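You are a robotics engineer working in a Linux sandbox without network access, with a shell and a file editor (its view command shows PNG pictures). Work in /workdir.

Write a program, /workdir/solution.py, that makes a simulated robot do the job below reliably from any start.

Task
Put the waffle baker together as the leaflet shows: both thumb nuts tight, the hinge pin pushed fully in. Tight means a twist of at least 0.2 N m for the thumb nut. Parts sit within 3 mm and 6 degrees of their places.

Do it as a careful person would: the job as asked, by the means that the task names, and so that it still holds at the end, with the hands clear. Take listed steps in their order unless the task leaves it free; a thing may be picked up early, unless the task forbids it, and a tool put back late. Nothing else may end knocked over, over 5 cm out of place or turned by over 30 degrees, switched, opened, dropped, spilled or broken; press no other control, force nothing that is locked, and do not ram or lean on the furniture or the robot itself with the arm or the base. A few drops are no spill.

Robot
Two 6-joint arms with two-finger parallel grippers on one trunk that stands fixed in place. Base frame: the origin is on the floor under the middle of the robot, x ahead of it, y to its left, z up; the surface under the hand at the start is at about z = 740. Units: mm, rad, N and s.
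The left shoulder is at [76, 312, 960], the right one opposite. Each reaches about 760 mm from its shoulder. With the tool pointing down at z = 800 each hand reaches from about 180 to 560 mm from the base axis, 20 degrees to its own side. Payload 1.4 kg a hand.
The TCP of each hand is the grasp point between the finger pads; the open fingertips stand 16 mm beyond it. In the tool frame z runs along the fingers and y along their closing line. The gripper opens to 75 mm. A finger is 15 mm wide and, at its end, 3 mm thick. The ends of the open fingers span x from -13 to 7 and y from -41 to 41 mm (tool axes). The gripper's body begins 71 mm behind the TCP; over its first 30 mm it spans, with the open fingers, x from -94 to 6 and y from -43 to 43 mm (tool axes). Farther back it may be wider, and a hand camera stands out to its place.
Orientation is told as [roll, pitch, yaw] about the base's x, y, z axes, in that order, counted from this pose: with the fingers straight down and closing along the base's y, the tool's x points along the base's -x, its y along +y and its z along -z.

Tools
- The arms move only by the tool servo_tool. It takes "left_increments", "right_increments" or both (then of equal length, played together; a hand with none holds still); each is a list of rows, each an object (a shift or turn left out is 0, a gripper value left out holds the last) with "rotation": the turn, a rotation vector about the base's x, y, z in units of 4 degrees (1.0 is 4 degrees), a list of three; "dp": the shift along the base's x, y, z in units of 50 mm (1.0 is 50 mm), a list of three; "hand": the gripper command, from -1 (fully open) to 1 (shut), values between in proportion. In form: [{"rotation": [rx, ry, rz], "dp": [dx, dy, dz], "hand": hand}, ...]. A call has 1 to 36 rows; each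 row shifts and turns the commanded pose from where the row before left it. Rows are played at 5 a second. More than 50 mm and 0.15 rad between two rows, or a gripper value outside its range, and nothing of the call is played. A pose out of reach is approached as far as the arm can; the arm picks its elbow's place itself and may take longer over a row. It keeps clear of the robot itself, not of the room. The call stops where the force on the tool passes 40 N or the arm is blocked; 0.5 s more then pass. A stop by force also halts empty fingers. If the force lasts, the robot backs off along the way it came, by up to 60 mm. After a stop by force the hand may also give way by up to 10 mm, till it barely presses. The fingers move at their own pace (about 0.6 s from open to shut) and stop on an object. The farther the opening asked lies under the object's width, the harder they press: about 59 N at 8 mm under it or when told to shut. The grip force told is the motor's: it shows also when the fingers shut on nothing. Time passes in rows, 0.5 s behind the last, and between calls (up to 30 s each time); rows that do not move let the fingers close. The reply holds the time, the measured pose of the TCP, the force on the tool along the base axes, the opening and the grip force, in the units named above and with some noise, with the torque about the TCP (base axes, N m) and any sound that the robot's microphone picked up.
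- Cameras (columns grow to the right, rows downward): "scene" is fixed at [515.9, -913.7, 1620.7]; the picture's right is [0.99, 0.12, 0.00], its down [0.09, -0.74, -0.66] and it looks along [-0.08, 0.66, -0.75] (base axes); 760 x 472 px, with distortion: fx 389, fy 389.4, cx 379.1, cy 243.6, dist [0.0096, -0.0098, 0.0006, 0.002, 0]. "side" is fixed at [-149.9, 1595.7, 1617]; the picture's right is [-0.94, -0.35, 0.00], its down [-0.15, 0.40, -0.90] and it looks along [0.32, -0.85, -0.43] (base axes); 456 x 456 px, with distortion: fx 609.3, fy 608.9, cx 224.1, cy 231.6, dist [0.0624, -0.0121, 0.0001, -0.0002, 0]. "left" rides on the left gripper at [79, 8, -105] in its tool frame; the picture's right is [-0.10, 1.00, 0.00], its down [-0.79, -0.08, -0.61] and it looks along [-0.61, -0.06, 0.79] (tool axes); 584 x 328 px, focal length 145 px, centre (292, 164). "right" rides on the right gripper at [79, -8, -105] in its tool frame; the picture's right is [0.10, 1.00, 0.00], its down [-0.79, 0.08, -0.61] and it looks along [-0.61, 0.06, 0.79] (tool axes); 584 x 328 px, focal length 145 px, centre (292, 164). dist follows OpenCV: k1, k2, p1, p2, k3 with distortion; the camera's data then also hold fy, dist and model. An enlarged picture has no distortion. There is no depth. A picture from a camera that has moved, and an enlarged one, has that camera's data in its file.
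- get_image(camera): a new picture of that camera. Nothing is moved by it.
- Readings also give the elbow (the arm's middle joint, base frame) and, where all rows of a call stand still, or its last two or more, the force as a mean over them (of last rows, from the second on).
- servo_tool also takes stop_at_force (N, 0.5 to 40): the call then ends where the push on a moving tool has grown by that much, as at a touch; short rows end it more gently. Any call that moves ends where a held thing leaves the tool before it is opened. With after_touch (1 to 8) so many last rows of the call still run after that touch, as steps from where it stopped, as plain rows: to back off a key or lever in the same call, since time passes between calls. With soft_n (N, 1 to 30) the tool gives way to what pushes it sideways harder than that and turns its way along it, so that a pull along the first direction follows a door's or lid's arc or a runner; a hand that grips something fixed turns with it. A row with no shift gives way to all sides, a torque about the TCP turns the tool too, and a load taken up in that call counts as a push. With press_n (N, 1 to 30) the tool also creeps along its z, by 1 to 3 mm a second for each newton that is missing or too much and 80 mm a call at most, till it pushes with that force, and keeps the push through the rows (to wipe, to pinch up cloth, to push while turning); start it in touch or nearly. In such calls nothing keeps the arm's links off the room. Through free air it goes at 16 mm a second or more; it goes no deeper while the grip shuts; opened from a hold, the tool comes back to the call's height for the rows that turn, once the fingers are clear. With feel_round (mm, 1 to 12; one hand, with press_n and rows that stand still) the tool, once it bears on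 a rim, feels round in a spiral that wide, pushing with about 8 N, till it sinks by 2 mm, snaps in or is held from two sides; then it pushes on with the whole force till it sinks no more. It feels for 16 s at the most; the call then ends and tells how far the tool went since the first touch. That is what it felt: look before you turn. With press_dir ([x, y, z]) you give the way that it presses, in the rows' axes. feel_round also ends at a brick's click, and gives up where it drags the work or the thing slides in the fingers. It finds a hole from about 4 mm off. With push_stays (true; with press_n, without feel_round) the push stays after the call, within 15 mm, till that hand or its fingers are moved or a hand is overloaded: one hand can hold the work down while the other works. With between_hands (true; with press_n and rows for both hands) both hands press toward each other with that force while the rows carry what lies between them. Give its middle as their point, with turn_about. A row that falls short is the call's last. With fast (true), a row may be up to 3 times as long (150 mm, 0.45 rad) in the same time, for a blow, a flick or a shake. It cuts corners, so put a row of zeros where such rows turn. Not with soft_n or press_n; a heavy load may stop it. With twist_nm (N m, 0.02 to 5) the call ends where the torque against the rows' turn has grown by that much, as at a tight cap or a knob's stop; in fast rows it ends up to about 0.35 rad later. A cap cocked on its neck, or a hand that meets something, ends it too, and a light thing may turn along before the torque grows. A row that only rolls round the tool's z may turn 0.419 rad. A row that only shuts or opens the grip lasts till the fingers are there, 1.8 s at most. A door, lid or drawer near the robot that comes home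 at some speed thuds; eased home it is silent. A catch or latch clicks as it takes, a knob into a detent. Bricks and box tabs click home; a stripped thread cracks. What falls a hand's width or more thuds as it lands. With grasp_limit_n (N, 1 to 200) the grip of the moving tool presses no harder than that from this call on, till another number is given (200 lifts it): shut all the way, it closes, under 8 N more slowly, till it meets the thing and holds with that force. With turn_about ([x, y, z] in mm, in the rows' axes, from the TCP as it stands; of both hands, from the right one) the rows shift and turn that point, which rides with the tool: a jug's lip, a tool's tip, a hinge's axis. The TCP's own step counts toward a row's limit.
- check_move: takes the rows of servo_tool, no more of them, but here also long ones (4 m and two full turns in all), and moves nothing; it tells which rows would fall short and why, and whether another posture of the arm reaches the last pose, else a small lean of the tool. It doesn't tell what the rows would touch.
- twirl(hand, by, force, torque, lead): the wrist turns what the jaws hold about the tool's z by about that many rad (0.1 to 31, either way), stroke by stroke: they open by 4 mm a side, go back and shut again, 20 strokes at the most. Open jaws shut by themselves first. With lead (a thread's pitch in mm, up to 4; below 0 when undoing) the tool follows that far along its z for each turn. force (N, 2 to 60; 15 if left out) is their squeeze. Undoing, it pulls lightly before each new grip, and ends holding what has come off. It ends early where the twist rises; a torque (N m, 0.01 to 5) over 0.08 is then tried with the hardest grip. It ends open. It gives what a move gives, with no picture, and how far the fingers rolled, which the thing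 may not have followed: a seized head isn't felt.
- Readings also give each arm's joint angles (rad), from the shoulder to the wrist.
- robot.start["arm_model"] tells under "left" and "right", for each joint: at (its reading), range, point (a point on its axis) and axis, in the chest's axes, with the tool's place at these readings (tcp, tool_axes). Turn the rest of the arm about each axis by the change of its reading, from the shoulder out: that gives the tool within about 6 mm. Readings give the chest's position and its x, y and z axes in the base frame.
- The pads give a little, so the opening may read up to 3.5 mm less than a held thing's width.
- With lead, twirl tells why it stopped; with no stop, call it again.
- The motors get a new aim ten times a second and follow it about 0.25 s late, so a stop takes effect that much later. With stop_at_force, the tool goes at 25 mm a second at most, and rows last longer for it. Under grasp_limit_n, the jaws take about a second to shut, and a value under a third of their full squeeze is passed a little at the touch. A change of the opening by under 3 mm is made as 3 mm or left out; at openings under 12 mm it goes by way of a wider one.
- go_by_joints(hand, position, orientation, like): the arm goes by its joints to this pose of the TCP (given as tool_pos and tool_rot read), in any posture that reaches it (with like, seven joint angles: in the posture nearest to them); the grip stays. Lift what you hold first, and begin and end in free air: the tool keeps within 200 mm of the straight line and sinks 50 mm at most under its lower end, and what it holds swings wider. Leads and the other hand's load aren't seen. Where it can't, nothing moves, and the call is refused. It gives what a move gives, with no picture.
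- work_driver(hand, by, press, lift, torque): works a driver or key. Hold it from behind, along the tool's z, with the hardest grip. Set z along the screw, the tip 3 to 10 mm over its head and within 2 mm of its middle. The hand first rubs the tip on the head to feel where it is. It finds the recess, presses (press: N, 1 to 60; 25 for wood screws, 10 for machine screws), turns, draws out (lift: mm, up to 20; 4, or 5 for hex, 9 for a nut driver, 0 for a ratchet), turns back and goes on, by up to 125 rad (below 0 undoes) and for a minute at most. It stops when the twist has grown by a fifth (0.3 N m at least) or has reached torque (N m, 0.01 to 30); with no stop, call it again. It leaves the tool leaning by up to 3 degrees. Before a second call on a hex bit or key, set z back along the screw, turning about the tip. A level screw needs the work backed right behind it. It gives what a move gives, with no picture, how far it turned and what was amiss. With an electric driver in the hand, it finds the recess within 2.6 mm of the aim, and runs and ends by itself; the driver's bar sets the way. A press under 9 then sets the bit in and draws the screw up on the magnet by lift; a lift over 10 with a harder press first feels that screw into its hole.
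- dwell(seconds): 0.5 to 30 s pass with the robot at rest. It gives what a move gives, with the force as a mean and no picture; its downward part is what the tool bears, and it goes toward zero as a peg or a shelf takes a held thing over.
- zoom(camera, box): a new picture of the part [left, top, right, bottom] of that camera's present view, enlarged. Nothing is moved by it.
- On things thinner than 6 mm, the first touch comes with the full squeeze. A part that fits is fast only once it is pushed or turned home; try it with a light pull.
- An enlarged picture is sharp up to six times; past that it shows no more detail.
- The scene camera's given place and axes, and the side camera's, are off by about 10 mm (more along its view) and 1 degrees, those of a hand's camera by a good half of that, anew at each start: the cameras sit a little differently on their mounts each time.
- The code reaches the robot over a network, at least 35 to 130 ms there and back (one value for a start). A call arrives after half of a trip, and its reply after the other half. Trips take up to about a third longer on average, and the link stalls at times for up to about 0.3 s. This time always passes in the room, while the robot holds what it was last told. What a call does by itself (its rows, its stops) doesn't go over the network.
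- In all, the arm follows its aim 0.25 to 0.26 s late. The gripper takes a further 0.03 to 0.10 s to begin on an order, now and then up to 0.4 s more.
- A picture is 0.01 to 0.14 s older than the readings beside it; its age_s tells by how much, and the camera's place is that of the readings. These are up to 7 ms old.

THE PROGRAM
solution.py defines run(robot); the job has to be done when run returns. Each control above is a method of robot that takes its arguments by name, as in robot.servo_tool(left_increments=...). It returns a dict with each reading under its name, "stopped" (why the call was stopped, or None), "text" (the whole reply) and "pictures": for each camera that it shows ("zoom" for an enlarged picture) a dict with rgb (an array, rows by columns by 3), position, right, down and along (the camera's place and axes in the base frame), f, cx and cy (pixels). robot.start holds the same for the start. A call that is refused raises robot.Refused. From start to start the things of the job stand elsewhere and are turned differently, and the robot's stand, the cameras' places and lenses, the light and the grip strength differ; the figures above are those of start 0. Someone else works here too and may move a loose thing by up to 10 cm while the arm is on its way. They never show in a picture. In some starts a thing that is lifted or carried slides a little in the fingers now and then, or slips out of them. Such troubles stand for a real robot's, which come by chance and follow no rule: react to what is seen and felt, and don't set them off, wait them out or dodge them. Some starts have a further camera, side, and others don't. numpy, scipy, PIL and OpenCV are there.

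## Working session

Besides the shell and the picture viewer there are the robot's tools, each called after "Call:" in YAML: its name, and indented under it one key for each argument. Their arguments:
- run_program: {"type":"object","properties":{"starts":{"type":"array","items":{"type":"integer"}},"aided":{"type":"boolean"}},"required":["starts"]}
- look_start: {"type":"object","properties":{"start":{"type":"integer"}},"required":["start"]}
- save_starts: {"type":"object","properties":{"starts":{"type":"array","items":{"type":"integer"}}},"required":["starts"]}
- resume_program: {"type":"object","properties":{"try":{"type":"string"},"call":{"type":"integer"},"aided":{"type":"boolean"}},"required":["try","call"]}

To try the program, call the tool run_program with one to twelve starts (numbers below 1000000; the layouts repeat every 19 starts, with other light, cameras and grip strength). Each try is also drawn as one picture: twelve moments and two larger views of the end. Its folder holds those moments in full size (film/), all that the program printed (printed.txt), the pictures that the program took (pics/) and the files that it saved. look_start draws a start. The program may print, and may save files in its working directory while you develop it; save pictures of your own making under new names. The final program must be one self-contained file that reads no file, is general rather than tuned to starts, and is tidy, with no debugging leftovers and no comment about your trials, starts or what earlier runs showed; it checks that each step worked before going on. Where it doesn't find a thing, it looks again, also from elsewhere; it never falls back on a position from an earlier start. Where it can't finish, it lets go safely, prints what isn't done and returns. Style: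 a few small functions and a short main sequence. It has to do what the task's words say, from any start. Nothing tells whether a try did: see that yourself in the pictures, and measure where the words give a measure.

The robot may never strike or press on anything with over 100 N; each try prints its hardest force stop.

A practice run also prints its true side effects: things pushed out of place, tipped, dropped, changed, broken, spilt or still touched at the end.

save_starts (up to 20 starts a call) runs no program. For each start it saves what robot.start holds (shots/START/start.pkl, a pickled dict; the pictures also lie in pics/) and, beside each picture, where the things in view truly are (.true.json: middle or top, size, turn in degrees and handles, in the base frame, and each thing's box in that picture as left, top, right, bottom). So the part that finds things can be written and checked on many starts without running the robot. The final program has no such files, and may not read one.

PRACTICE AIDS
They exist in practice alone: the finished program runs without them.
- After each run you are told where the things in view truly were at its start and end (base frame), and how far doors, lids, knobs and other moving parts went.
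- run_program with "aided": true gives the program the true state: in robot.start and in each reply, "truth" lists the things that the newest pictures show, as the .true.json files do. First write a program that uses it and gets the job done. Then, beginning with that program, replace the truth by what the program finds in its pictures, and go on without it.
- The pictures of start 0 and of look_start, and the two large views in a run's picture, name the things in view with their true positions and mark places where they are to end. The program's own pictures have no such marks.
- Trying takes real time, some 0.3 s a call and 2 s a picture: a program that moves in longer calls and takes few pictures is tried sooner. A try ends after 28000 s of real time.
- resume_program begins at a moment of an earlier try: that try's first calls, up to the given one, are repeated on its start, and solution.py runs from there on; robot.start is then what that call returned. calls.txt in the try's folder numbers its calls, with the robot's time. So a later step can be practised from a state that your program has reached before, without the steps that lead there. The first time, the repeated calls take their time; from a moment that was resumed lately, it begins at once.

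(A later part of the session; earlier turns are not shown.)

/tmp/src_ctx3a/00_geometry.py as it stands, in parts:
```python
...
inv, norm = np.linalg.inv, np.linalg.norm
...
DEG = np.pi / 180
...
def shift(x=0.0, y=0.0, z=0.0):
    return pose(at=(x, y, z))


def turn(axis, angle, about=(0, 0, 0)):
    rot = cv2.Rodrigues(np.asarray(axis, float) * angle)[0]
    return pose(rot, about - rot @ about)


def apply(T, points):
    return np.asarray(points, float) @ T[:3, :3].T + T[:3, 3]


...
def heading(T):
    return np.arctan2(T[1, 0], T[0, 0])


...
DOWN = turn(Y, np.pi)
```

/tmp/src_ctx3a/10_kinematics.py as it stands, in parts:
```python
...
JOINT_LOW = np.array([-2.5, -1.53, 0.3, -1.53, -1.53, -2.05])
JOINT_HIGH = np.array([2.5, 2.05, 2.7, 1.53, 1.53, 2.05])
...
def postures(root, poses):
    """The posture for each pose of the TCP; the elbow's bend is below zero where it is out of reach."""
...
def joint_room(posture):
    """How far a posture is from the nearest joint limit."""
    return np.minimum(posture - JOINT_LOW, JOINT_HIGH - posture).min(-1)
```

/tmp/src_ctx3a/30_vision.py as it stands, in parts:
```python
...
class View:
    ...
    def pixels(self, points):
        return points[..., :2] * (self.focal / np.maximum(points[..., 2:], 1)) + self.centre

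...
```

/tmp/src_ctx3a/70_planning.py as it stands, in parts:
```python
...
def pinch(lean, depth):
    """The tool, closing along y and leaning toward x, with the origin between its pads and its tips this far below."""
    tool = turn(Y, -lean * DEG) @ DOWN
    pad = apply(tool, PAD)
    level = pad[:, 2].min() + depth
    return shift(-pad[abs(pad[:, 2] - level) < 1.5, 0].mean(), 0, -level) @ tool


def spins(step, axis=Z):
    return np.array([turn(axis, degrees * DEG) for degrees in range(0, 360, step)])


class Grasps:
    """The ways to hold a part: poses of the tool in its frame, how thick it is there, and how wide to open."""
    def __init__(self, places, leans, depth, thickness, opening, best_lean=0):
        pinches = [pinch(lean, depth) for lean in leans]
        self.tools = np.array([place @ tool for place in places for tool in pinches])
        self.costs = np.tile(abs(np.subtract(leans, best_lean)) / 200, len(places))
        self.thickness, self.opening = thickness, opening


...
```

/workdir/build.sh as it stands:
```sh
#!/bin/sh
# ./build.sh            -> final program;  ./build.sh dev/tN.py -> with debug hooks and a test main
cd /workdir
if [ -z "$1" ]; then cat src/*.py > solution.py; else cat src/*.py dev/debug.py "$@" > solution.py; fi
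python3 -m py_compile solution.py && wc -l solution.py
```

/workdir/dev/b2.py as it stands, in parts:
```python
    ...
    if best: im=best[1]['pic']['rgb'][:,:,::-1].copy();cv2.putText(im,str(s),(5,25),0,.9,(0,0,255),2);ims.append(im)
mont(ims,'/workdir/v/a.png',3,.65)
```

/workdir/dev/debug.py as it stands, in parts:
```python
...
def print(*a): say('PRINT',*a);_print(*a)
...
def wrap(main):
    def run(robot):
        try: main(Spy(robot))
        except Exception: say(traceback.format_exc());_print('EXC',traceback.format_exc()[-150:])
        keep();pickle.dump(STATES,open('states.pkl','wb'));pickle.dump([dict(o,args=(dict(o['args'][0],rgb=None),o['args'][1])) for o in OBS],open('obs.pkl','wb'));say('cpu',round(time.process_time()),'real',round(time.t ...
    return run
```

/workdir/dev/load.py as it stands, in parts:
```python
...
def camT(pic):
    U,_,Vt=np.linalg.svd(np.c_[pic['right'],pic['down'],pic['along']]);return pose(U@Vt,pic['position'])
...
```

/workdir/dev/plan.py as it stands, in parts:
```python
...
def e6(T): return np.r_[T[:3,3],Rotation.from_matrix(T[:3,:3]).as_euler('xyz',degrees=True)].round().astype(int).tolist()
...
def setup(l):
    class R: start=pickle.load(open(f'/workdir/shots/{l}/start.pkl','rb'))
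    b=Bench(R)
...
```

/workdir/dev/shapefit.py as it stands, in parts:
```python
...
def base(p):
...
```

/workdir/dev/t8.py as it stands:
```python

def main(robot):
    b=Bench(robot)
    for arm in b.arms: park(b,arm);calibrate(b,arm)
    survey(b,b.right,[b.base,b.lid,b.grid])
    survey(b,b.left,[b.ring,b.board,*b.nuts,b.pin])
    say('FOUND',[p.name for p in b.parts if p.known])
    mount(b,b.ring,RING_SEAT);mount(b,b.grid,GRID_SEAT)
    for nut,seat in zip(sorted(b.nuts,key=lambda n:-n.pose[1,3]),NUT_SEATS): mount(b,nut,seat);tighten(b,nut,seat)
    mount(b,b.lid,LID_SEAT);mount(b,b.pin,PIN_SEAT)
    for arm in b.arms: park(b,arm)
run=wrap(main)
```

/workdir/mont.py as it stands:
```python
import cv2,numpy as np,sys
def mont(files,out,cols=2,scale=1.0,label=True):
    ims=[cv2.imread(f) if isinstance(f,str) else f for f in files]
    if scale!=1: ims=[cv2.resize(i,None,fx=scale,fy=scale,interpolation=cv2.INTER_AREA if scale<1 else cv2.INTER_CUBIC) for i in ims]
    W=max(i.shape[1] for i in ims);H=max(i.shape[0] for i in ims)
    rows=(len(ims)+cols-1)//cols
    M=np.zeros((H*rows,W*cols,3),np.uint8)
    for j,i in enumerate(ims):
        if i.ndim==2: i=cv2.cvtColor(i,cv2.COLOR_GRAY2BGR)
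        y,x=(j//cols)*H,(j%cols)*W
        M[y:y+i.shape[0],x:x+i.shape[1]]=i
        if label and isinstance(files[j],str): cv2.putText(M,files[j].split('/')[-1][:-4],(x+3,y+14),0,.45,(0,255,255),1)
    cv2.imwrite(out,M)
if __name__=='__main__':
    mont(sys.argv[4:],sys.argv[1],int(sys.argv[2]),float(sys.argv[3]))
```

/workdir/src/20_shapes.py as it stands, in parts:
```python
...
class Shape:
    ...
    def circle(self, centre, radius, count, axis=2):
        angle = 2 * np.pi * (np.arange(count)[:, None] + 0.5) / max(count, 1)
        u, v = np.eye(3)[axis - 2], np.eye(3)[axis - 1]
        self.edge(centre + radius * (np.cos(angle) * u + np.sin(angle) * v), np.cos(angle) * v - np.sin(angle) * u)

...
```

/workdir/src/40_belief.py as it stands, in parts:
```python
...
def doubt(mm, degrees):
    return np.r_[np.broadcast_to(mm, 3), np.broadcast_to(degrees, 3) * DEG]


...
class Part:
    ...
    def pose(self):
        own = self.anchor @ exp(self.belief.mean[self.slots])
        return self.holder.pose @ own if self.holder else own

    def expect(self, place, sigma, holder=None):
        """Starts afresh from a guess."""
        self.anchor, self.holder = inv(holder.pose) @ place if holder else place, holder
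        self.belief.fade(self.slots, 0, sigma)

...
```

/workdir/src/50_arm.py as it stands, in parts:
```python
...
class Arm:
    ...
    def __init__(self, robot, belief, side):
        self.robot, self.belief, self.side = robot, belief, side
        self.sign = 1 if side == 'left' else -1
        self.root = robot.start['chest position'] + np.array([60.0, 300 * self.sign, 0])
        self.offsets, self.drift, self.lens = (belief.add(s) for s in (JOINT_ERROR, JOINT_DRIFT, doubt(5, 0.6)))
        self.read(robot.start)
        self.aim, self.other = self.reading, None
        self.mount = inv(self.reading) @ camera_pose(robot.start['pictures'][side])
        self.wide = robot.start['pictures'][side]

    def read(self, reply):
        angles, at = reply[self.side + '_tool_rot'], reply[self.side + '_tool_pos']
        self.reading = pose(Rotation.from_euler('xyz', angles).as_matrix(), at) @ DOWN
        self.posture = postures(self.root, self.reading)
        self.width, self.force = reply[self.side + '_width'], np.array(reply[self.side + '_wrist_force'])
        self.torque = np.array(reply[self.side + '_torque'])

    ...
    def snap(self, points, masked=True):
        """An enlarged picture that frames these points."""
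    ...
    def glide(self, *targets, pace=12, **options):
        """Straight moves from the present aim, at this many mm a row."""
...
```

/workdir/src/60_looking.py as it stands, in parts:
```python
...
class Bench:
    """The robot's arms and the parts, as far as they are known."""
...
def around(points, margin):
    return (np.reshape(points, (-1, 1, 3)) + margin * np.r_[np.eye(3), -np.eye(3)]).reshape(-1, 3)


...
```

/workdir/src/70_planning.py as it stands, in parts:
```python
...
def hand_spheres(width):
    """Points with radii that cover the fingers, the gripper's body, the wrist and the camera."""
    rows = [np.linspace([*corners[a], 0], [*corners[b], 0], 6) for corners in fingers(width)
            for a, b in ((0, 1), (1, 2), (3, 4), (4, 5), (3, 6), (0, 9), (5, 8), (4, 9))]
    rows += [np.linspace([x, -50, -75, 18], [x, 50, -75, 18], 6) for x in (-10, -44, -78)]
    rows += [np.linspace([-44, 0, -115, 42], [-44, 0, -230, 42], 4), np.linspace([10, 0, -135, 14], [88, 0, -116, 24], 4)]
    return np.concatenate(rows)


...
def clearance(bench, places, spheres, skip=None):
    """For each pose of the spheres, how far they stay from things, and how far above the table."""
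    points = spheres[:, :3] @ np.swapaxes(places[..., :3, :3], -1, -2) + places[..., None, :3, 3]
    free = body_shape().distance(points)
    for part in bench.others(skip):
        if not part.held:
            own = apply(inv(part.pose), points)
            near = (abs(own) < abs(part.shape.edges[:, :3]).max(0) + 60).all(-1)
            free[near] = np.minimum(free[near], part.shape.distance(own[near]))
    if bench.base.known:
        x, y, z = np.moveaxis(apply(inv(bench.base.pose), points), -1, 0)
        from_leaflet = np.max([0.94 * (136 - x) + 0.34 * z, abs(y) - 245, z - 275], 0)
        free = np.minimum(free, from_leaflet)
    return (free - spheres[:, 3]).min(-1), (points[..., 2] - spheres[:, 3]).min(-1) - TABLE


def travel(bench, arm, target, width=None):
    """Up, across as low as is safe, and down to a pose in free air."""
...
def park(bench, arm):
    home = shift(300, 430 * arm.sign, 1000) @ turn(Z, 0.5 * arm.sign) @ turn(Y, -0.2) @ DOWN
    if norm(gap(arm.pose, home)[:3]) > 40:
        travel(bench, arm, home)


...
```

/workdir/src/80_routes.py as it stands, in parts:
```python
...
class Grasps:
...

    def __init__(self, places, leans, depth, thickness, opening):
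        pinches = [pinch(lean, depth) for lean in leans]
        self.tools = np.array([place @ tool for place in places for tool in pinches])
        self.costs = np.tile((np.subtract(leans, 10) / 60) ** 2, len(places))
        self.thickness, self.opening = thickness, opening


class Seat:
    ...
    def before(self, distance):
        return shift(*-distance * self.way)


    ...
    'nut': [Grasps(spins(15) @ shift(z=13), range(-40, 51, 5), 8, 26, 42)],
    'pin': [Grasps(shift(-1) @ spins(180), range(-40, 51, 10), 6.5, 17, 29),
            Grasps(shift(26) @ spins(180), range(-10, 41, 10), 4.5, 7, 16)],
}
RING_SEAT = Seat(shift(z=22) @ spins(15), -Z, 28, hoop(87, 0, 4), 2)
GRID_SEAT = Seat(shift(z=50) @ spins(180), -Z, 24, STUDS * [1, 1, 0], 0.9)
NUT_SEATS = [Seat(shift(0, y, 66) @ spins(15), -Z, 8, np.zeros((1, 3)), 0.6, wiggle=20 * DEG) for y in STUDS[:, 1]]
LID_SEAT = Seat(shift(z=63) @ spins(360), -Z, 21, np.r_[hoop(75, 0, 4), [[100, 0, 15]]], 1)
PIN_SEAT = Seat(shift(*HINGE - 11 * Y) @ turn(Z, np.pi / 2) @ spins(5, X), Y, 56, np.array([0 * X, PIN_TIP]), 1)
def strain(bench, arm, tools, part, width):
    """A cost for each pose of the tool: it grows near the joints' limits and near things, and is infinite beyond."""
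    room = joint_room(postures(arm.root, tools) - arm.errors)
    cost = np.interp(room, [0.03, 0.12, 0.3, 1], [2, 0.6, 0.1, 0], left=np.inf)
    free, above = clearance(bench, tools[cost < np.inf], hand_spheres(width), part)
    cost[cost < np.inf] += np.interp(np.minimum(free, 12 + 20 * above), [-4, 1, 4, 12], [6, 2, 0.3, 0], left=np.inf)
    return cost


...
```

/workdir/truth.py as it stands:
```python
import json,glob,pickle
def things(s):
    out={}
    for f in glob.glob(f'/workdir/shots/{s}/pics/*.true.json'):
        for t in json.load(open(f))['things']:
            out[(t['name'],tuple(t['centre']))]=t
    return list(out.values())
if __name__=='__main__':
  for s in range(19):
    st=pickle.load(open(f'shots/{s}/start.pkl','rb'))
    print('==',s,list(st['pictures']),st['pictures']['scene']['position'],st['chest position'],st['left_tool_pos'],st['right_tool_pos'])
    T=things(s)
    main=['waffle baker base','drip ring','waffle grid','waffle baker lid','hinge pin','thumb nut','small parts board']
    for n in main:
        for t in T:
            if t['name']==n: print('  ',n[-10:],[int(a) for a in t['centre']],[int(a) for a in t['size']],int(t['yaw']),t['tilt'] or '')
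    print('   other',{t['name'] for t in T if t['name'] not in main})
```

```bash
cd /workdir && (timeout 550 python3 dev/plan.py 3 4 5 6 7 8 9 10 > /tmp/p1 & timeout 550 python3 dev/plan.py 11 12 13 14 15 16 17 18 > /tmp/p2; wait; cat /tmp/p1 /tmp/p2); cat > dev/leaf.py <<'E'
__name__='x';exec(open('/workdir/dev/plan.py').read())
ims=[]
for l in range(19):
    s=pickle.load(open(f'/workdir/shots/{l}/start.pkl','rb'));B=setup(l).base.pose
    for k in('scene','side'):
        if k not in s['pictures']: continue
        p=s['pictures'][k];cam=camT(p);e=apply(inv(B),cam[:3,3])
        if not 150<e[0]<1200: continue
        im=cv2.resize(p['rgb'][:,:,::-1].copy(),None,fx=2,fy=2,interpolation=cv2.INTER_CUBIC)
        def px(P): c=apply(inv(cam)@B,P);return ((c[:,:2]/c[:,2:]*p['f']+[p['cx'],p['cy']])*2).astype(np.int32)
        cv2.polylines(im,[px([[136,-245,0],[136,245,0],[235,245,275],[235,-245,275]]),px([[-150,-118,22],[118,-118,22],[118,118,22],[-150,118,22]])],True,(0,255,0),1)
        u,v=px([[150,0,80]])[0];c=cv2.getRectSubPix(im,(380,380),(float(u),float(v)));cv2.putText(c,f'{l}{k}',(5,20),0,.7,(0,255,255),2);ims.append(c)
mont(ims[:6],'/workdir/v/a.png',3,1)
E
python3 dev/leaf.py
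```

```text
3 ring:L20(0.0)(0.2) grid:R40(0.2)(0.1) nut:FAIL[l5 133] nut:L40(0.0)(0.1)[r45 119] lid:R15(0.0)>340,-140>L30(0.0)(0.1) pin:L10(0.1)>320,30>R-10(0.0)(2.1) 15s
4 ring:L10(0.0)(0.3) grid:R30(0.0)(0.2) nut:L20(0.0)(0.1)[l25 140] nut:L45(0.1)(0.1)[r25 133] lid:R40(0.1)(0.1) pin:L10s(0.3)>320,80>R40(0.0)(1.8) 13s
5 ring:R20(0.1)(0.2) grid:R20(0.0)(0.1) nut:R30(0.0)(0.1)[r30 140] nut:R20(0.0)(0.0)[r0 140] lid:R20(0.0)(0.1) pin:FAIL 11s
6 ring:R30(0.1)(0.2) grid:R20(0.0)(0.1) nut:L30(0.0)(0.1)[l50 133] nut:R35(0.1)(0.0)[r5 133] lid:R10(0.0)>480,-350>R25(0.1)(0.1) pin:L10s(0.1)>320,80>R20(0.0)(0.8) 13s
7 ring:L10(0.0)(0.3) grid:R40(0.1)(0.2) nut:L30(0.1)(0.1)[l20 133] nut:L35(0.1)(0.1)[r20 140] lid:R15(0.0)>340,-210>L30(0.1)(0.1) pin:L10s(0.0)>320,130>R30(0.0)(1.8) 13s
8 ring:L20(0.0)(0.2) grid:R40(0.0)(0.2) nut:L40(0.1)(0.0)[l10 133] nut:L30(0.1)(0.1)[r35 133] lid:R10(0.0)>340,-140>L30(0.0)(0.1) pin:L10(0.0)>320,180>R40(0.0)(1.8) 15s
9 ring:R20(0.1)(0.2) grid:R20(0.1)(0.1) nut:L35(0.1)(0.1)[r40 140] nut:R15(0.0)(0.0)[r0 140] lid:R15(0.0)(0.1) pin:L10s(0.0)>320,-20>R20(0.0)(0.8) 13s
10 ring:L10(0.0)(0.3) grid:R10(0.0)(0.2) nut:L35(0.4)(0.0)[l25 140] nut:R20(0.0)(0.0)[r0 140] lid:R20(0.0)(0.1) pin:L-10(0.4)>270,80>R20(0.0)(0.8) 15s
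11 ring:L20(0.0)(0.2) grid:R30(0.0)(0.1) nut:L15(0.3)(0.1)[l5 140] nut:L35(0.1)(0.1)[r15 133] lid:R35(0.0)(0.2) pin:L10s(0.1)>320,180>R30(0.1)(1.7) 16s
12 ring:L20(0.0)(0.2) grid:R40(0.0)(0.1) nut:L20(0.0)(0.1)[l10 140] nut:R30(0.1)(0.0)[r15 140] lid:R40(0.0)(0.1) pin:FAIL 12s
13 ring:L20(0.0)(0.2) grid:R10(0.1)>270,-70>L20(0.0)(0.1) nut:L50(0.1)(0.0)[l5 140] nut:L35(0.1)(0.1)[r50 112] lid:R20(0.1)>340,-140>L30(0.0)(0.1) pin:L0(0.0)>320,80>R40(0.0)(3.6) 15s
14 ring:L20(0.0)(0.3) grid:R40(0.1)(0.2) nut:L25(0.3)(0.1)[l35 133] nut:L50(0.1)(0.5)[r50 119] lid:R15(0.0)>340,-140>L40(0.0)(0.5) pin:L10s(0.0)>370,180>R40(0.0)(2.6) 13s
15 ring:L40(0.0)(0.3) grid:R40(0.1)(0.1) nut:L40(0.1)(0.1)[l50 119] nut:R30(0.0)(0.1)[r50 126] lid:R40(0.0)(0.8) pin:L20s(0.0)>370,30>R-10(0.1)(2.2) 12s
16 ring:L10(0.0)(0.3) grid:R20(0.1)>340,-70>L30(0.0)(0.2) nut:L20(0.3)(0.1)[l25 133] nut:L35(0.1)(0.1)[r50 105] lid:R20(0.0)>410,-140>L35(0.0)(0.1) pin:L10s(0.1)>370,80>R40(0.0)(3.4) 14s
17 ring:L20(0.0)(0.3) grid:R40(0.1)(0.2) nut:L25(0.0)(0.1)[l40 133] nut:L40(0.0)(0.1)[r25 140] lid:R15(0.0)>340,-210>L35(0.1)(0.1) pin:L10(0.1)>370,130>R40(0.0)(1.8) 14s
18 ring:L10(0.0)(0.3) grid:R20(0.1)(0.2) nut:L25(0.0)(0.1)[l10 133] nut:R20(0.0)(0.1)[r10 133] lid:R30(0.0)(0.1) pin:L10s(0.1)>270,80>R10(0.0)(1.4) 14s
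```

View /workdir/v/a.png

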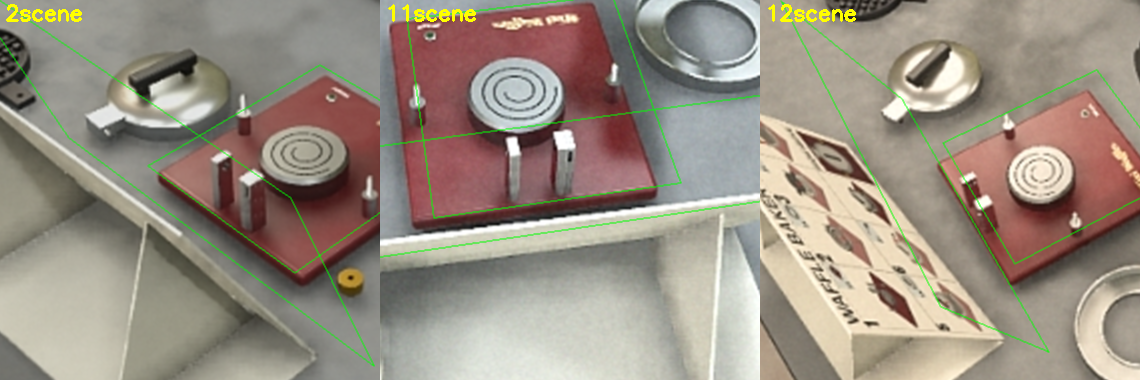

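```bash
cd /workdir && grep -l leaflet shots/*/pics/*.true.json | head -3; grep -l leaflet runs/*/pics/*.json 2>/dev/null | head -3; cat > /tmp/l.py <<'E'
__name__='x';exec(open('/workdir/dev/plan.py').read())
for f in sorted(glob.glob('/workdir/runs/00[6-9]*/views.pkl')):
    d=pickle.load(open(f,'rb'));d=d[1] if isinstance(d,tuple) else d
    l=int(f.split('start')[1].split('/')[0])
    t=[t for o in d if isinstance(o,dict) for t in (o.get('truth') or []) if 'leaflet' in t['name']]
    if t: B=setup(l).base.pose;print(l,t[0],apply(inv(B),t[0]['centre']),t[0]['yaw']+90-heading(B)/DEG)
E
python3 /tmp/l.py
```

```text
0 {'name': 'waffle baker leaflet', 'centre': [769.0, -15.0, 873.0], 'size': [420.0, 193.0, 265.0], 'yaw': -98.0, 'tilt': 0, 'foot_top_z': [740.0, 1005.0]} [238.  41. 134.] -2.0
11 {'name': 'waffle baker leaflet', 'centre': [768.0, 9.0, 873.0], 'size': [420.0, 193.0, 265.0], 'yaw': -89.0, 'tilt': 0, 'foot_top_z': [740.0, 1005.0]} [249. -31. 134.] 0.0
12 {'name': 'waffle baker leaflet', 'centre': [815.0, -7.0, 873.0], 'size': [420.0, 193.0, 265.0], 'yaw': -87.0, 'tilt': 0, 'foot_top_z': [740.0, 1005.0]} [284. -14. 134.] 8.0
15 {'name': 'waffle baker leaflet', 'centre': [862.0, -40.0, 873.0], 'size': [420.0, 193.0, 265.0], 'yaw': -93.0, 'tilt': 0, 'foot_top_z': [740.0, 1005.0]} [255. -28. 134.] -6.0
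16 {'name': 'waffle baker leaflet', 'centre': [865.0, 103.0, 873.0], 'size': [420.0, 193.0, 265.0], 'yaw': -85.0, 'tilt': 0, 'foot_top_z': [740.0, 1005.0]} [282.   7. 134.] 5.0
17 {'name': 'waffle baker leaflet', 'centre': [844.0, 86.0, 873.0], 'size': [420.0, 193.0, 265.0], 'yaw': -89.0, 'tilt': 0, 'foot_top_z': [740.0, 1005.0]} [267. 114. 134.] 11.0
2 {'name': 'waffle baker leaflet', 'centre': [785.0, 66.0, 873.0], 'size': [420.0, 193.0, 265.0], 'yaw': -88.0, 'tilt': 0, 'foot_top_z': [740.0, 1005.0]} [268. -15. 134.] 1.0
3 {'name': 'waffle baker leaflet', 'centre': [803.0, 61.0, 873.0], 'size': [420.0, 193.0, 265.0], 'yaw': -87.0, 'tilt': 0, 'foot_top_z': [740.0, 1005.0]} [246. -53. 134.] -7.0
5 {'name': 'waffle baker leaflet', 'centre': [789.0, -173.0, 873.0], 'size': [420.0, 193.0, 265.0], 'yaw': -101.0, 'tilt': 0, 'foot_top_z': [740.0, 1005.0]} [267.  10. 134.] -4.0
9 {'name': 'waffle baker leaflet', 'centre': [807.0, -208.0, 873.0], 'size': [420.0, 193.0, 265.0], 'yaw': -93.0, 'tilt': 0, 'foot_top_z': [740.0, 1005.0]} [291.  14. 134.] 11.999999999999998
```

```bash
cd /workdir && python3 - <<'E'
def sub(f,a,b):
    s=open(f).read();assert a in s,(f,a);open(f,'w').write(s.replace(a,b))
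sub('src/70_planning.py',"[0.94 * (136 - x) + 0.34 * z, abs(y) - 245, z - 275]","[0.82 * (134 - x) + 0.57 * z, abs(y) - 320, abs(z - 155) - 120]")
sub('src/80_routes.py',"thickness, opening):\n        pinches","thickness, opening, best_lean=10):\n        pinches")
sub('src/80_routes.py',"np.subtract(leans, 10)","np.subtract(leans, best_lean)")
sub('src/80_routes.py',"6.5, 17, 29)","6.5, 17, 29, best_lean=40)")
E
(timeout 550 python3 dev/plan.py 0 1 2 3 4 5 6 7 8 9  > /tmp/p1 & timeout 550 python3 dev/plan.py 10 11 12 13 14 15 16 17 18 > /tmp/p2; wait; cat /tmp/p1 /tmp/p2 | awk '{print $1,$4,$NF}'); ./build.sh dev/t8.py
```

```text
0 nut:L20(0.3)(0.1)[l25 14s
1 nut:L20(0.0)(0.1)[l15 12s
2 nut:L-35(0.3)>270,180>L15(0.1)(0.1)[l0 21s
3 nut:L40(0.2)(0.0)[l5 15s
4 nut:L20(0.0)(0.1)[l25 13s
5 nut:R30(0.0)(0.1)[r30 11s
6 nut:L30(0.0)(0.1)[l50 13s
7 nut:L30(0.1)(0.1)[l20 14s
8 nut:L40(0.1)(0.0)[l10 15s
9 nut:L35(0.1)(0.1)[r40 12s
10 nut:L35(0.1)(0.0)[l25 15s
11 nut:L15(0.3)(0.1)[l5 15s
12 nut:L20(0.0)(0.1)[l10 13s
13 nut:L50(0.1)(0.0)[l5 16s
14 nut:L25(0.3)(0.1)[l35 12s
15 nut:L40(0.1)(0.1)[l50 12s
16 nut:L20(0.3)(0.1)[l25 13s
17 nut:L25(0.0)(0.1)[l40 13s
18 nut:L25(0.0)(0.1)[l10 14s
1287 solution.py
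```

```bash
cat /tmp/p1 /tmp/p2 | awk '{print $1,$(NF-1)}' | paste - -
```

```text
0 pin:L10s(0.0)>320,30>R20(0.0)(0.9)	1 pin:FAIL
2 pin:L-10s(0.3)>320,230>R40(0.1)(1.8)	3 pin:L10s(0.0)>320,80>R40(0.0)(2.1)
4 pin:L10s(0.3)>320,80>R40(0.0)(1.8)	5 pin:FAIL
6 pin:L10s(0.1)>320,80>R20(0.0)(0.8)	7 pin:L10s(0.0)>320,180>R40(0.0)(1.8)
8 pin:L20s(0.0)>320,180>R40(0.0)(1.8)	9 pin:L10s(0.0)>320,-20>R20(0.0)(0.8)
10 pin:L-10s(0.5)>270,80>R20(0.0)(0.8)	11 pin:L10s(0.1)>320,180>R40(0.0)(1.8)
12 pin:FAIL	13 pin:L10s(0.0)>320,130>R40(0.0)(3.6)
14 pin:L10s(0.0)>370,180>R40(0.0)(2.6)	15 pin:L20s(0.0)>370,130>R40(0.0)(2.1)
16 pin:L10s(0.1)>370,80>R40(0.0)(3.4)	17 pin:L10s(0.1)>370,180>R40(0.0)(1.8)
18 pin:R40(0.0)>270,130>R10(0.0)(1.4)	
```

```bash
cd /workdir && cat > /tmp/l.py <<'E'
__name__='x';exec(open('/workdir/dev/plan.py').read())
for l in (1,5,13,15):
    b=setup(l);nuts=b.nuts
    for p,seat in zip([b.ring,b.grid,*nuts,b.lid],[RING_SEAT,GRID_SEAT,*NUT_SEATS,LID_SEAT]): p.expect(b.base.pose@seat.goals[0]@shift(z=-6*(p.name=='nut')),doubt(1,1),b.base)
    print('layout',l,'cols psi 0..90')
    for al in (20,30,40,50,60,70):
        G=np.array([[b.base.pose@PIN_SEAT.before(d)@PIN_SEAT.goals[0]@turn(X,-ps*DEG)@shift(-1)@pinch(al,6.5) for ps in range(0,91,10)] for d in (0,71)])
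        u=postures(b.right.root,G);room=joint_room(u).min(0);j=np.minimum(u-JOINT_LOW,JOINT_HIGH-u).min(0).argmin(-1);free=clearance(b,G,hand_spheres(21),b.pin)[0].min(0)
        print(al,' '.join(f'{r:5.2f}j{k}/{f:3.0f}' for r,k,f in zip(room,j,free)))
E
python3 /tmp/l.py
```

```text
layout 1 cols psi 0..90
20 -1.86j2/  3 -1.45j2/  3 -1.08j2/  3 -0.74j2/ -5 -0.45j2/-12  0.10j2/-17  0.42j2/-25  0.55j2/-23  0.55j5/-31  0.42j3/-48
30 -1.70j2/  2 -1.30j2/  2 -0.94j2/  2 -0.62j2/  0 -0.34j2/ -6  0.29j2/-14  0.53j2/-21  0.60j5/-26  0.54j5/-27  0.39j3/-45
40 -1.54j2/  1 -1.17j2/  1 -0.83j2/  1 -0.53j2/  1 -0.10j2/  1  0.37j2/ -8  0.57j2/-19  0.59j5/-27  0.53j5/-24  0.39j3/-28
50 -1.40j2/  1 -1.06j2/  1 -0.75j2/  1 -0.48j2/  1 -0.02j2/ -0  0.36j2/-14  0.54j2/-19  0.58j5/-26  0.53j5/-24  0.43j3/-35
60 -1.26j2/  1 -0.97j2/  1 -0.70j2/  1 -0.48j2/  2 -0.13j2/ -4  0.27j2/ -7  0.44j2/-19  0.52j2/-18  0.52j2/-22  0.46j2/-32
70 -1.14j2/ -0 -0.88j2/ -0 -0.68j2/  0 -0.50j2/  0 -0.35j2/  0  0.05j2/-10  0.23j2/-22  0.31j2/-19  0.31j2/-15  0.25j2/-18
layout 5 cols psi 0..90
20 -0.51j2/  3  0.20j2/  3  0.63j5/  3  0.63j5/ -5  0.62j5/-12  0.60j5/-17  0.58j5/-25  0.42j3/-23  0.11j3/-31 -0.16j3/-48
30 -0.43j2/  2  0.33j2/  2  0.58j5/  2  0.58j5/  0  0.57j5/ -6  0.56j5/-14  0.54j5/-21  0.41j3/-26  0.10j3/-27 -0.16j3/-45
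40 -0.38j2/  1  0.41j2/  1  0.52j5/  1  0.52j5/  1  0.52j5/  1  0.51j5/ -8  0.51j5/-19  0.42j3/-27  0.13j3/-24 -0.13j3/-28
50 -0.38j2/  1  0.37j2/  1  0.45j5/  1  0.45j5/  1  0.45j5/ -0  0.46j5/-14  0.46j5/-19  0.44j3/-26  0.17j3/-24 -0.07j3/-35
60 -0.41j2/  1  0.27j2/  1  0.35j5/  1  0.35j5/  2  0.36j5/ -4  0.37j5/ -7  0.39j5/-19  0.41j4/-18  0.23j3/-22  0.01j3/-32
70 -0.49j2/ -0 -0.00j2/ -0  0.19j5/  0  0.19j5/  0  0.20j5/  0  0.22j5/-10  0.22j4/-22  0.21j4/-19  0.20j4/-15  0.10j3/-18
layout 13 cols psi 0..90
20 -1.81j2/  3 -1.40j2/  3 -1.02j2/  3 -0.68j2/ -5 -0.40j2/-12  0.22j2/-17  0.49j2/-25  0.61j5/-23  0.55j5/-31  0.39j3/-48
30 -1.65j2/  2 -1.25j2/  2 -0.89j2/  2 -0.57j2/  0 -0.21j2/ -6  0.37j2/-14  0.59j2/-21  0.59j5/-26  0.54j5/-27  0.36j3/-45
40 -1.50j2/  1 -1.12j2/  1 -0.78j2/  1 -0.49j2/  1  0.06j2/  1  0.44j2/ -8  0.62j2/-19  0.58j5/-27  0.53j5/-24  0.37j3/-28
50 -1.36j2/  1 -1.02j2/  1 -0.71j2/  1 -0.45j2/  1  0.10j2/ -0  0.42j2/-14  0.59j2/-19  0.57j5/-26  0.53j5/-24  0.41j3/-35
60 -1.23j2/  1 -0.93j2/  1 -0.67j2/  1 -0.44j2/  2  0.02j2/ -4  0.34j2/ -7  0.49j2/-19  0.57j2/-18  0.53j5/-22  0.48j5/-32
70 -1.13j2/ -0 -0.87j2/ -0 -0.65j2/  0 -0.47j2/  0 -0.32j2/  0  0.14j2/-10  0.30j2/-22  0.37j2/-19  0.37j2/-15  0.31j2/-18
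layout 15 cols psi 0..90
20 -1.62j2/  3 -1.21j2/  3 -0.83j2/  3 -0.49j2/ -5  0.16j2/-12  0.54j2/-17  0.59j5/-25  0.56j5/-23  0.52j5/-31  0.30j3/-48
30 -1.52j2/  2 -1.11j2/  2 -0.74j2/  2 -0.41j2/  0  0.28j2/ -6  0.59j5/-14  0.57j5/-21  0.54j5/-26  0.51j5/-27  0.30j3/-45
40 -1.42j2/  1 -1.04j2/  1 -0.69j2/  1 -0.38j2/  1  0.31j2/  1  0.56j5/ -8  0.55j5/-19  0.53j5/-27  0.50j5/-24  0.33j3/-28
50 -1.36j2/  1 -1.00j2/  1 -0.66j2/  1 -0.38j2/  1  0.27j2/ -0  0.53j5/-14  0.52j5/-19  0.51j5/-26  0.49j5/-24  0.39j3/-35
60 -1.36j2/  1 -1.03j2/  1 -0.72j2/  1 -0.45j2/  2  0.11j2/ -4  0.44j2/ -7  0.49j5/-19  0.49j5/-18  0.48j5/-22  0.48j3/-32
70 -1.38j2/ -0 -1.09j2/ -0 -0.82j2/  0 -0.57j2/  0 -0.36j2/  0  0.16j2/-10  0.29j4/-22  0.29j4/-19  0.29j4/-15  0.29j4/-18
```

```bash
cd /workdir && cat > dev/t9.py <<'E'

def main(robot):
    b=Bench(robot);a,e=b.left,b.right
    for arm in b.arms: park(b,arm)
    travel(b,a,shift(400,100,960)@turn(Z,-.9)@DOWN,17)
    spot=apply(a.pose,(-40,0,-70))
    travel(b,e,shift(*spot)@turn(Z,1.3)@turn(Y,-75*DEG)@DOWN@shift(.2*300-79,0,105-300),0)
    for w,yaw in((17,-1.7),(75,-1.7),(17,-.2)):
        a.glide(shift(*spot)@turn(Z,yaw)@DOWN@shift(40,0,70),pace=30,width=w)
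        v=e.snap(around(spot,115));T=inv(e.camera)@a.pose;im=cv2.resize((255*(v.im/255.)**.55).astype(np.uint8),None,fx=1.5,fy=1.5,interpolation=cv2.INTER_CUBIC)
        for s in hand_spheres(w):
            c=apply(T,s[:3]);cv2.circle(im,tuple((v.pixels(c)*1.5).astype(int)),int(1.5*s[3]*v.focal/c[2])+0,(0,255,0),1)
        cv2.imwrite(f'h{v.no}.png',im[:,170:706])
run=wrap(main)
E
./build.sh dev/t9.py
```

```text
1289 solution.py
```

Call:
run_program:
  starts: [0]

```text
start 0: the program ran to its end; ended at 17 s after 9 calls; force stops 0; side effects: none; picture: runs/023_start0/film.png
truly, at the start (base frame, mm): waffle baker base middle [512.0, -29.0, 784.0], turned -96.0 degrees; drip ring middle [553.0, 239.0, 750.0], turned 163.0 degrees; waffle grid middle [515.0, -516.0, 749.0], turned 127.0 degrees; waffle baker lid middle [503.0, -263.0, 770.0], turned -5.0 degrees; hinge pin middle [375.0, 512.0, 747.0], turned -6.0 degrees; thumb nut middle [311.0, 72.0, 749.0], turned 34.0 degrees; thumb nut middle [339.0, 303.0, 757.0], turned 85.0 degrees; small parts board middle [364.0, 351.0, 748.0], turned -88.0 degrees; letter l tile middle [341.0, -742.0, 775.0], turned -96.0 degrees; letter f tile middle [410.0, -750.0, 775.0], turned -96.0 degrees; letter l tile middle [335.0, -798.0, 775.0], turned -96.0 degrees; letter a tile middle [480.0, -757.0, 775.0], turned -96.0 degrees
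truly, at the end (base frame, mm): waffle baker base middle [512.0, -29.0, 784.0], turned -96.0 degrees; drip ring middle [553.0, 239.0, 750.0], turned 163.0 degrees; waffle grid middle [515.0, -516.0, 749.0], turned 127.0 degrees; waffle baker lid middle [503.0, -263.0, 770.0], turned -5.0 degrees; hinge pin middle [375.0, 512.0, 747.0], turned -6.0 degrees; thumb nut middle [311.0, 72.0, 749.0], turned 34.0 degrees; thumb nut middle [339.0, 303.0, 757.0], turned 85.0 degrees; small parts board middle [364.0, 351.0, 748.0], turned -88.0 degrees; waffle baker leaflet middle [769.0, -15.0, 873.0], turned -98.0 degrees
```

```bash
cd /workdir && cat runs/023_start0/log.txt; python3 mont.py v/a.png 3 0.85 runs/023_start0/h?.png
```

```text
c9 cpu 1 real 9 pics 3 clock 17.10
```

View /workdir/v/a.png

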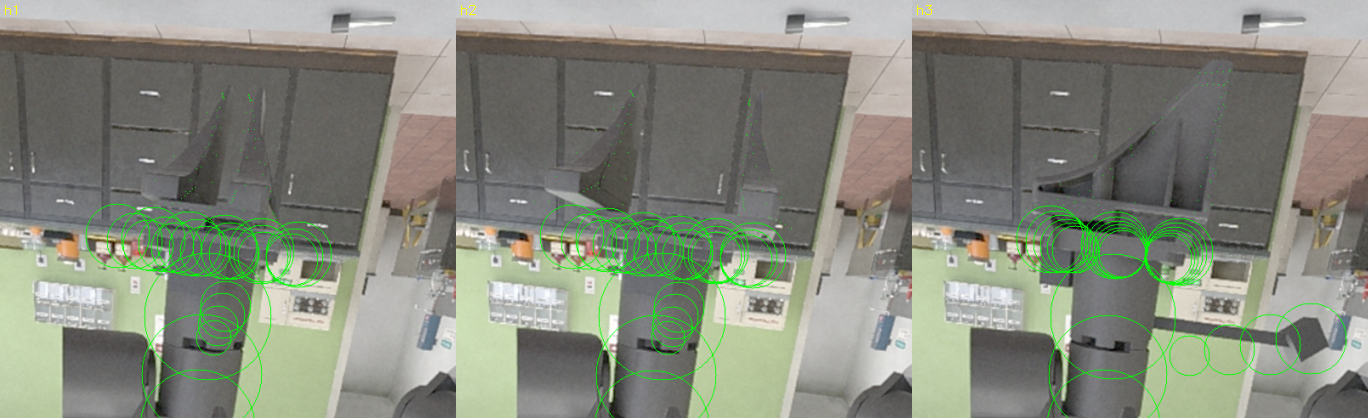

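```bash
cd /workdir && python3 - <<'E'
import cv2,numpy as np
ims=[cv2.resize(np.clip(cv2.imread(f'runs/023_start0/o00{i}.jpg')[50:260,160:400]*3.0,0,255).astype(np.uint8),None,fx=2,fy=2,interpolation=cv2.INTER_CUBIC) for i in (1,2)]
cv2.imwrite('v/a.png',np.hstack(ims))
E
```

```text
(no output)
```

View /workdir/v/a.png

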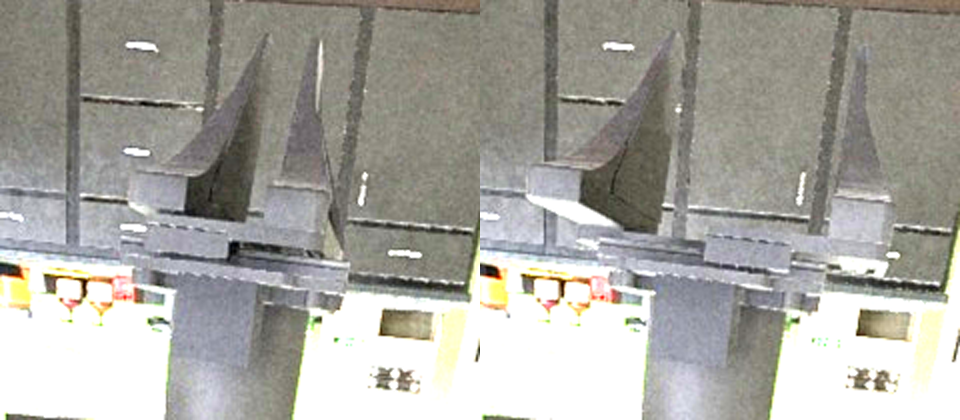

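```bash
cd /workdir && python3 - <<'E'
def sub(f,a,b):
    s=open(f).read();assert a in s,(f,a);open(f,'w').write(s.replace(a,b))
sub('src/70_planning.py',"[np.linspace([x, -50, -75, 18], [x, 50, -75, 18], 6) for x in (-10, -44, -78)]","[np.linspace([x, -36, -79, 9], [x, 36, -79, 9], 5) for x in (-1, -30, -58, -87)]")
sub('src/70_planning.py',"np.linspace([-44, 0, -115, 42], [-44, 0, -230, 42], 4), np.linspace([10, 0, -135, 14], [88, 0, -116, 24], 4)","np.linspace([-44, 0, -115, 36], [-44, 0, -230, 45], 4), np.linspace([10, 0, -125, 12], [88, 0, -116, 24], 4)")
sub('src/80_routes.py',"Grasps(shift(-1) @ spins(180), range(-40, 51, 10)","Grasps(shift(-4) @ spins(180), range(-40, 51, 5)")
E
python3 /tmp/l.py | grep -E "^(lay|[2345]0)" | cut -c1-3,30-110;  (timeout 550 python3 dev/plan.py 0 1 2 3 4 5 6 7 8 9  > /tmp/p1 & timeout 550 python3 dev/plan.py 10 11 12 13 14 15 16 17 18 > /tmp/p2; wait; cat /tmp/p1 /tmp/p2 | awk '{print $1,$(NF-1)}' | paste - -); ./build.sh dev/t8.py
```

```text
lay
20 .08j2/  3 -0.74j2/ -5 -0.45j2/ -0  0.10j2/ -6  0.42j2/ -7  0.55j2/-16  0.55j5/-25
30 .94j2/  2 -0.62j2/  0 -0.34j2/ -2  0.29j2/ -3  0.53j2/ -8  0.60j5/-16  0.54j5/-21
40 .83j2/  1 -0.53j2/  1 -0.10j2/  1  0.37j2/ -0  0.57j2/ -6  0.59j5/-12  0.53j5/-15
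50 .75j2/  1 -0.48j2/  1 -0.02j2/  2  0.36j2/  1  0.54j2/ -5  0.58j5/-13  0.53j5/-16
lay
20 .63j5/  3  0.63j5/ -5  0.62j5/ -0  0.60j5/ -6  0.58j5/ -7  0.42j3/-16  0.11j3/-25
30 .58j5/  2  0.58j5/  0  0.57j5/ -2  0.56j5/ -3  0.54j5/ -8  0.41j3/-16  0.10j3/-21
40 .52j5/  1  0.52j5/  1  0.52j5/  1  0.51j5/ -0  0.51j5/ -6  0.42j3/-12  0.13j3/-15
50 .45j5/  1  0.45j5/  1  0.45j5/  2  0.46j5/  1  0.46j5/ -5  0.44j3/-13  0.17j3/-16
lay
20 .02j2/  3 -0.68j2/ -5 -0.40j2/ -0  0.22j2/ -6  0.49j2/ -7  0.61j5/-16  0.55j5/-25
30 .89j2/  2 -0.57j2/  0 -0.21j2/ -2  0.37j2/ -3  0.59j2/ -8  0.59j5/-16  0.54j5/-21
40 .78j2/  1 -0.49j2/  1  0.06j2/  1  0.44j2/ -0  0.62j2/ -6  0.58j5/-12  0.53j5/-15
50 .71j2/  1 -0.45j2/  1  0.10j2/  2  0.42j2/  1  0.59j2/ -5  0.57j5/-13  0.53j5/-16
lay
20 .83j2/  3 -0.49j2/ -5  0.16j2/ -0  0.54j2/ -6  0.59j5/ -7  0.56j5/-16  0.52j5/-25
30 .74j2/  2 -0.41j2/  0  0.28j2/ -2  0.59j5/ -3  0.57j5/ -8  0.54j5/-16  0.51j5/-21
40 .69j2/  1 -0.38j2/  1  0.31j2/  1  0.56j5/ -0  0.55j5/ -6  0.53j5/-12  0.50j5/-15
50 .66j2/  1 -0.38j2/  1  0.27j2/  2  0.53j5/  1  0.52j5/ -5  0.51j5/-13  0.49j5/-16
0 pin:L10s(0.0)>320,30>R35(0.0)(0.3)	1 pin:L10s(0.1)>370,80>R50(0.0)(0.6)
2 pin:L-10s(0.3)>320,230>R50(0.0)(0.3)	3 pin:L35(0.0)>320,130>R40(0.0)(0.4)
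4 pin:L10s(0.3)>320,80>R40(0.0)(0.3)	5 pin:FAIL
6 pin:L10s(0.1)>370,130>R40(0.0)(0.3)	7 pin:L10s(0.0)>320,180>R45(0.0)(0.3)
8 pin:L20s(0.0)>320,180>R45(0.0)(0.3)	9 pin:L10s(0.0)>420,80>R40(0.0)(0.3)
10 pin:L-10s(0.5)>370,130>R40(0.0)(0.3)	11 pin:L10s(0.1)>320,180>R40(0.0)(0.3)
12 pin:FAIL	13 pin:L10s(0.0)>320,180>R50(0.0)(0.5)
14 pin:L10s(0.0)>370,180>R50(0.0)(0.5)	15 pin:L20s(0.0)>370,130>R40(0.0)(0.4)
16 pin:L10s(0.1)>370,130>R50(0.0)(0.5)	17 pin:L10s(0.1)>370,180>R45(0.0)(0.3)
18 pin:L10s(0.1)>370,180>R45(0.0)(0.3)	
1287 solution.py
```

```bash
cd /workdir && python3 - <<'E'
def sub(f,a,b):
    s=open(f).read();assert a in s,(f,a);open(f,'w').write(s.replace(a,b))
sub('src/80_routes.py',"            Grasps(shift(26)","            Grasps([shift(-1) @ turn(X, roll * DEG) @ flip for roll in (-30, -20, -10, 10, 20, 30) for flip in spins(180)],\n                   range(-20, 51, 10), 5, 17, 25),\n            Grasps(shift(26)")
sub('src/80_routes.py',"""    cost[cost < np.inf] += np.interp(np.minimum(free, 12 + 20 * above), [-4, 1, 4, 12], [6, 2, 0.3, 0], left=np.inf)
""","""    cost[cost < np.inf] += (np.interp(free, [-4, 1, 4, 12], [6, 2, 0.3, 0], left=np.inf)
                            + np.interp(above, [-4, 1], [2, 0], left=np.inf))
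""")
E
python3 dev/plan.py 5 12 | awk '{print $1,$(NF-1),$NF}'; python3 truth.py | grep -A8 "== 12 " | grep -E "pin|board";  ./build.sh dev/t8.py
```

```text
5 pin:L14(0.1)>420,80>R40(0.0)(0.3) 26s
12 pin:L-31(5.0)>320,130>R40(0.0)(0.3) 29s
   hinge pin [587, 604, 748] [78, 17, 17] -82 25
   arts board [547, 515, 748] [150, 100, 16] -96 
1290 solution.py
```

```bash
cd /workdir && cat > /tmp/l.py <<'E'
__name__='x';exec(open('/workdir/dev/plan.py').read())
b=setup(12);print(e6(inv(b.board.pose)@b.pin.pose))
for x,w,dep,yaw in((3,25,5,0),(3,29,5,-20),(20,15,4,0)):
  print('x',x,'yaw',yaw,'cols roll -10..-40')
  for al in (0,10,20,30,40):
    G=np.array([b.pin.pose@shift(x)@turn(Z,yaw*DEG)@turn(X,r*DEG)@pinch(al,dep) for r in (0,-10,-20,-30,-40)])
    room=joint_room(postures(b.left.root,G));free,ab=clearance(b,G,hand_spheres(w),b.pin)
    print(al,' '.join(f'{r:5.2f}/{f:3.0f}/{a:3.0f}' for r,f,a in zip(room,free,ab)))
E
python3 /tmp/l.py
```

```text
[-66, 37, 10, 0, 5, -166]
x 3 yaw 0 cols roll -10..-40
0 -1.05/ -2/  6 -0.70/ -4/  4 -0.38/ -2/  2  0.35/ -3/ -0  0.67/ -3/ -2
10 -0.90/ -2/  6 -0.55/ -3/  4  0.08/ -3/  1  0.57/ -3/ -0  0.79/ -3/ -2
20 -0.77/ -2/  6 -0.42/ -3/  3  0.33/ -3/  1  0.70/ -3/ -1  0.74/ -3/ -2
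30 -0.66/ -2/  5 -0.33/ -3/  3  0.46/ -3/  1  0.74/ -4/ -1  0.70/ -4/ -2
40 -0.57/ -2/  5  0.01/ -3/  3  0.54/ -3/  1  0.70/ -3/ -1  0.66/ -3/ -2
x 3 yaw -20 cols roll -10..-40
0 -1.16/ -2/  5 -0.88/ -3/  3 -0.62/ -3/  1 -0.39/ -2/ -1  0.16/ -3/ -3
10 -0.90/ -2/  5 -0.62/ -4/  3 -0.36/ -3/  0  0.29/ -2/ -2  0.57/ -3/ -3
20 -0.66/ -3/  5 -0.38/ -4/  2  0.28/ -3/  0  0.60/ -2/ -2  0.81/ -2/ -4
30 -0.44/ -3/  5  0.20/ -4/  2  0.57/ -4/ -0  0.81/ -3/ -2  0.99/ -3/ -4
40  0.06/ -3/  5  0.50/ -3/  2  0.76/ -3/ -0  0.96/ -4/ -2  0.96/ -4/ -4
x 20 yaw 0 cols roll -10..-40
0 -1.12/ -0/  5 -0.77/ -0/  4 -0.45/ -0/  3  0.23/ -0/  2  0.60/ -0/  1
10 -0.96/  2/  5 -0.61/  2/  4 -0.12/  1/  3  0.49/  1/  2  0.78/ -0/  1
20 -0.82/  4/  5 -0.47/  3/  4  0.24/  3/  2  0.65/  2/  1  0.76/  1/  0
30 -0.70/  5/  5 -0.36/  4/  3  0.41/  3/  2  0.75/  2/  1  0.72/  1/  0
40 -0.60/  5/  5 -0.08/  4/  3  0.51/  2/  2  0.73/  1/  1  0.69/  1/  0
```

```bash
cd /workdir && cat > /tmp/l.py <<'E'
exec(open('/workdir/dev/load.py').read())
ims=[]
for f in('007_start12','009_start12','007_start10'):
    d=pickle.load(open(f'/workdir/runs/{f}/views.pkl','rb'));d=d[1] if isinstance(d,tuple) else d
    T=[t for o in d for t in (o.get('truth') or []) if 'pin' in t['name']];print(T[0],T[-1])
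    C=[]
    for o in d:
        cam=camT(o['pic']);c=apply(inv(cam),T[0]['centre']);u=c[:2]/c[2]*o['pic']['f']+[o['pic']['cx'],o['pic']['cy']]
        if c[2]>0 and 30<u[0]<554 and 20<u[1]<300: C.append((o['pic']['f']/c[2],u,o))
    for m,u,o in sorted(C,key=lambda c:-c[0])[:1]:
        n=int(min(m*170,328));ims.append(cv2.resize(cv2.getRectSubPix(o['pic']['rgb'][:,:,::-1].copy(),(n,n),tuple(map(float,u))),(380,380),interpolation=cv2.INTER_CUBIC))
mont(ims,'/workdir/v/a.png',3,1)
E
python3 /tmp/l.py
```

```text
Traceback (most recent call last):
  File "/tmp/l.py", line 5, in <module>
    T=[t for o in d for t in (o.get('truth') or []) if 'pin' in t['name']];print(T[0],T[-1])
                                                                                 ~^^^
IndexError: list index out of range
```

View /workdir/v/a.png

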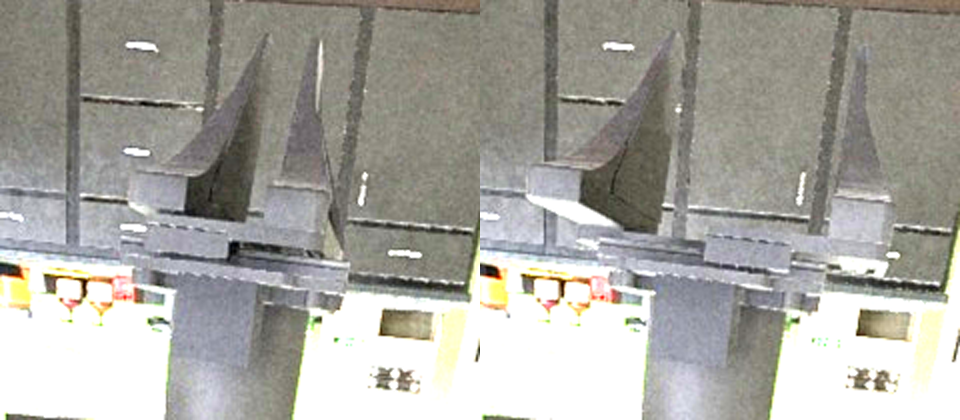

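```bash
cd /workdir && sed -i "s/;print(T\[0\],T\[-1\])/ or [t for t in things(int(f.split('start')[1])) if 'pin' in t['name']];print(T[-1])/" /tmp/l.py && python3 /tmp/l.py
```

```text
{'name': 'hinge pin', 'centre': [587.0, 604.0, 748.0], 'size': [78.0, 17.0, 17.0], 'yaw': -82.0, 'tilt': 25, 'foot_top_z': [724.0, 772.0], 'box': [413, 156, 435, 172]}Traceback (most recent call last):
  File "/tmp/l.py", line 8, in <module>
    cam=camT(o['pic']);c=apply(inv(cam),T[0]['centre']);u=c[:2]/c[2]*o['pic']['f']+[o['pic']['cx'],o['pic']['cy']]
             ~^^^^^^^
KeyError: 'pic'
```

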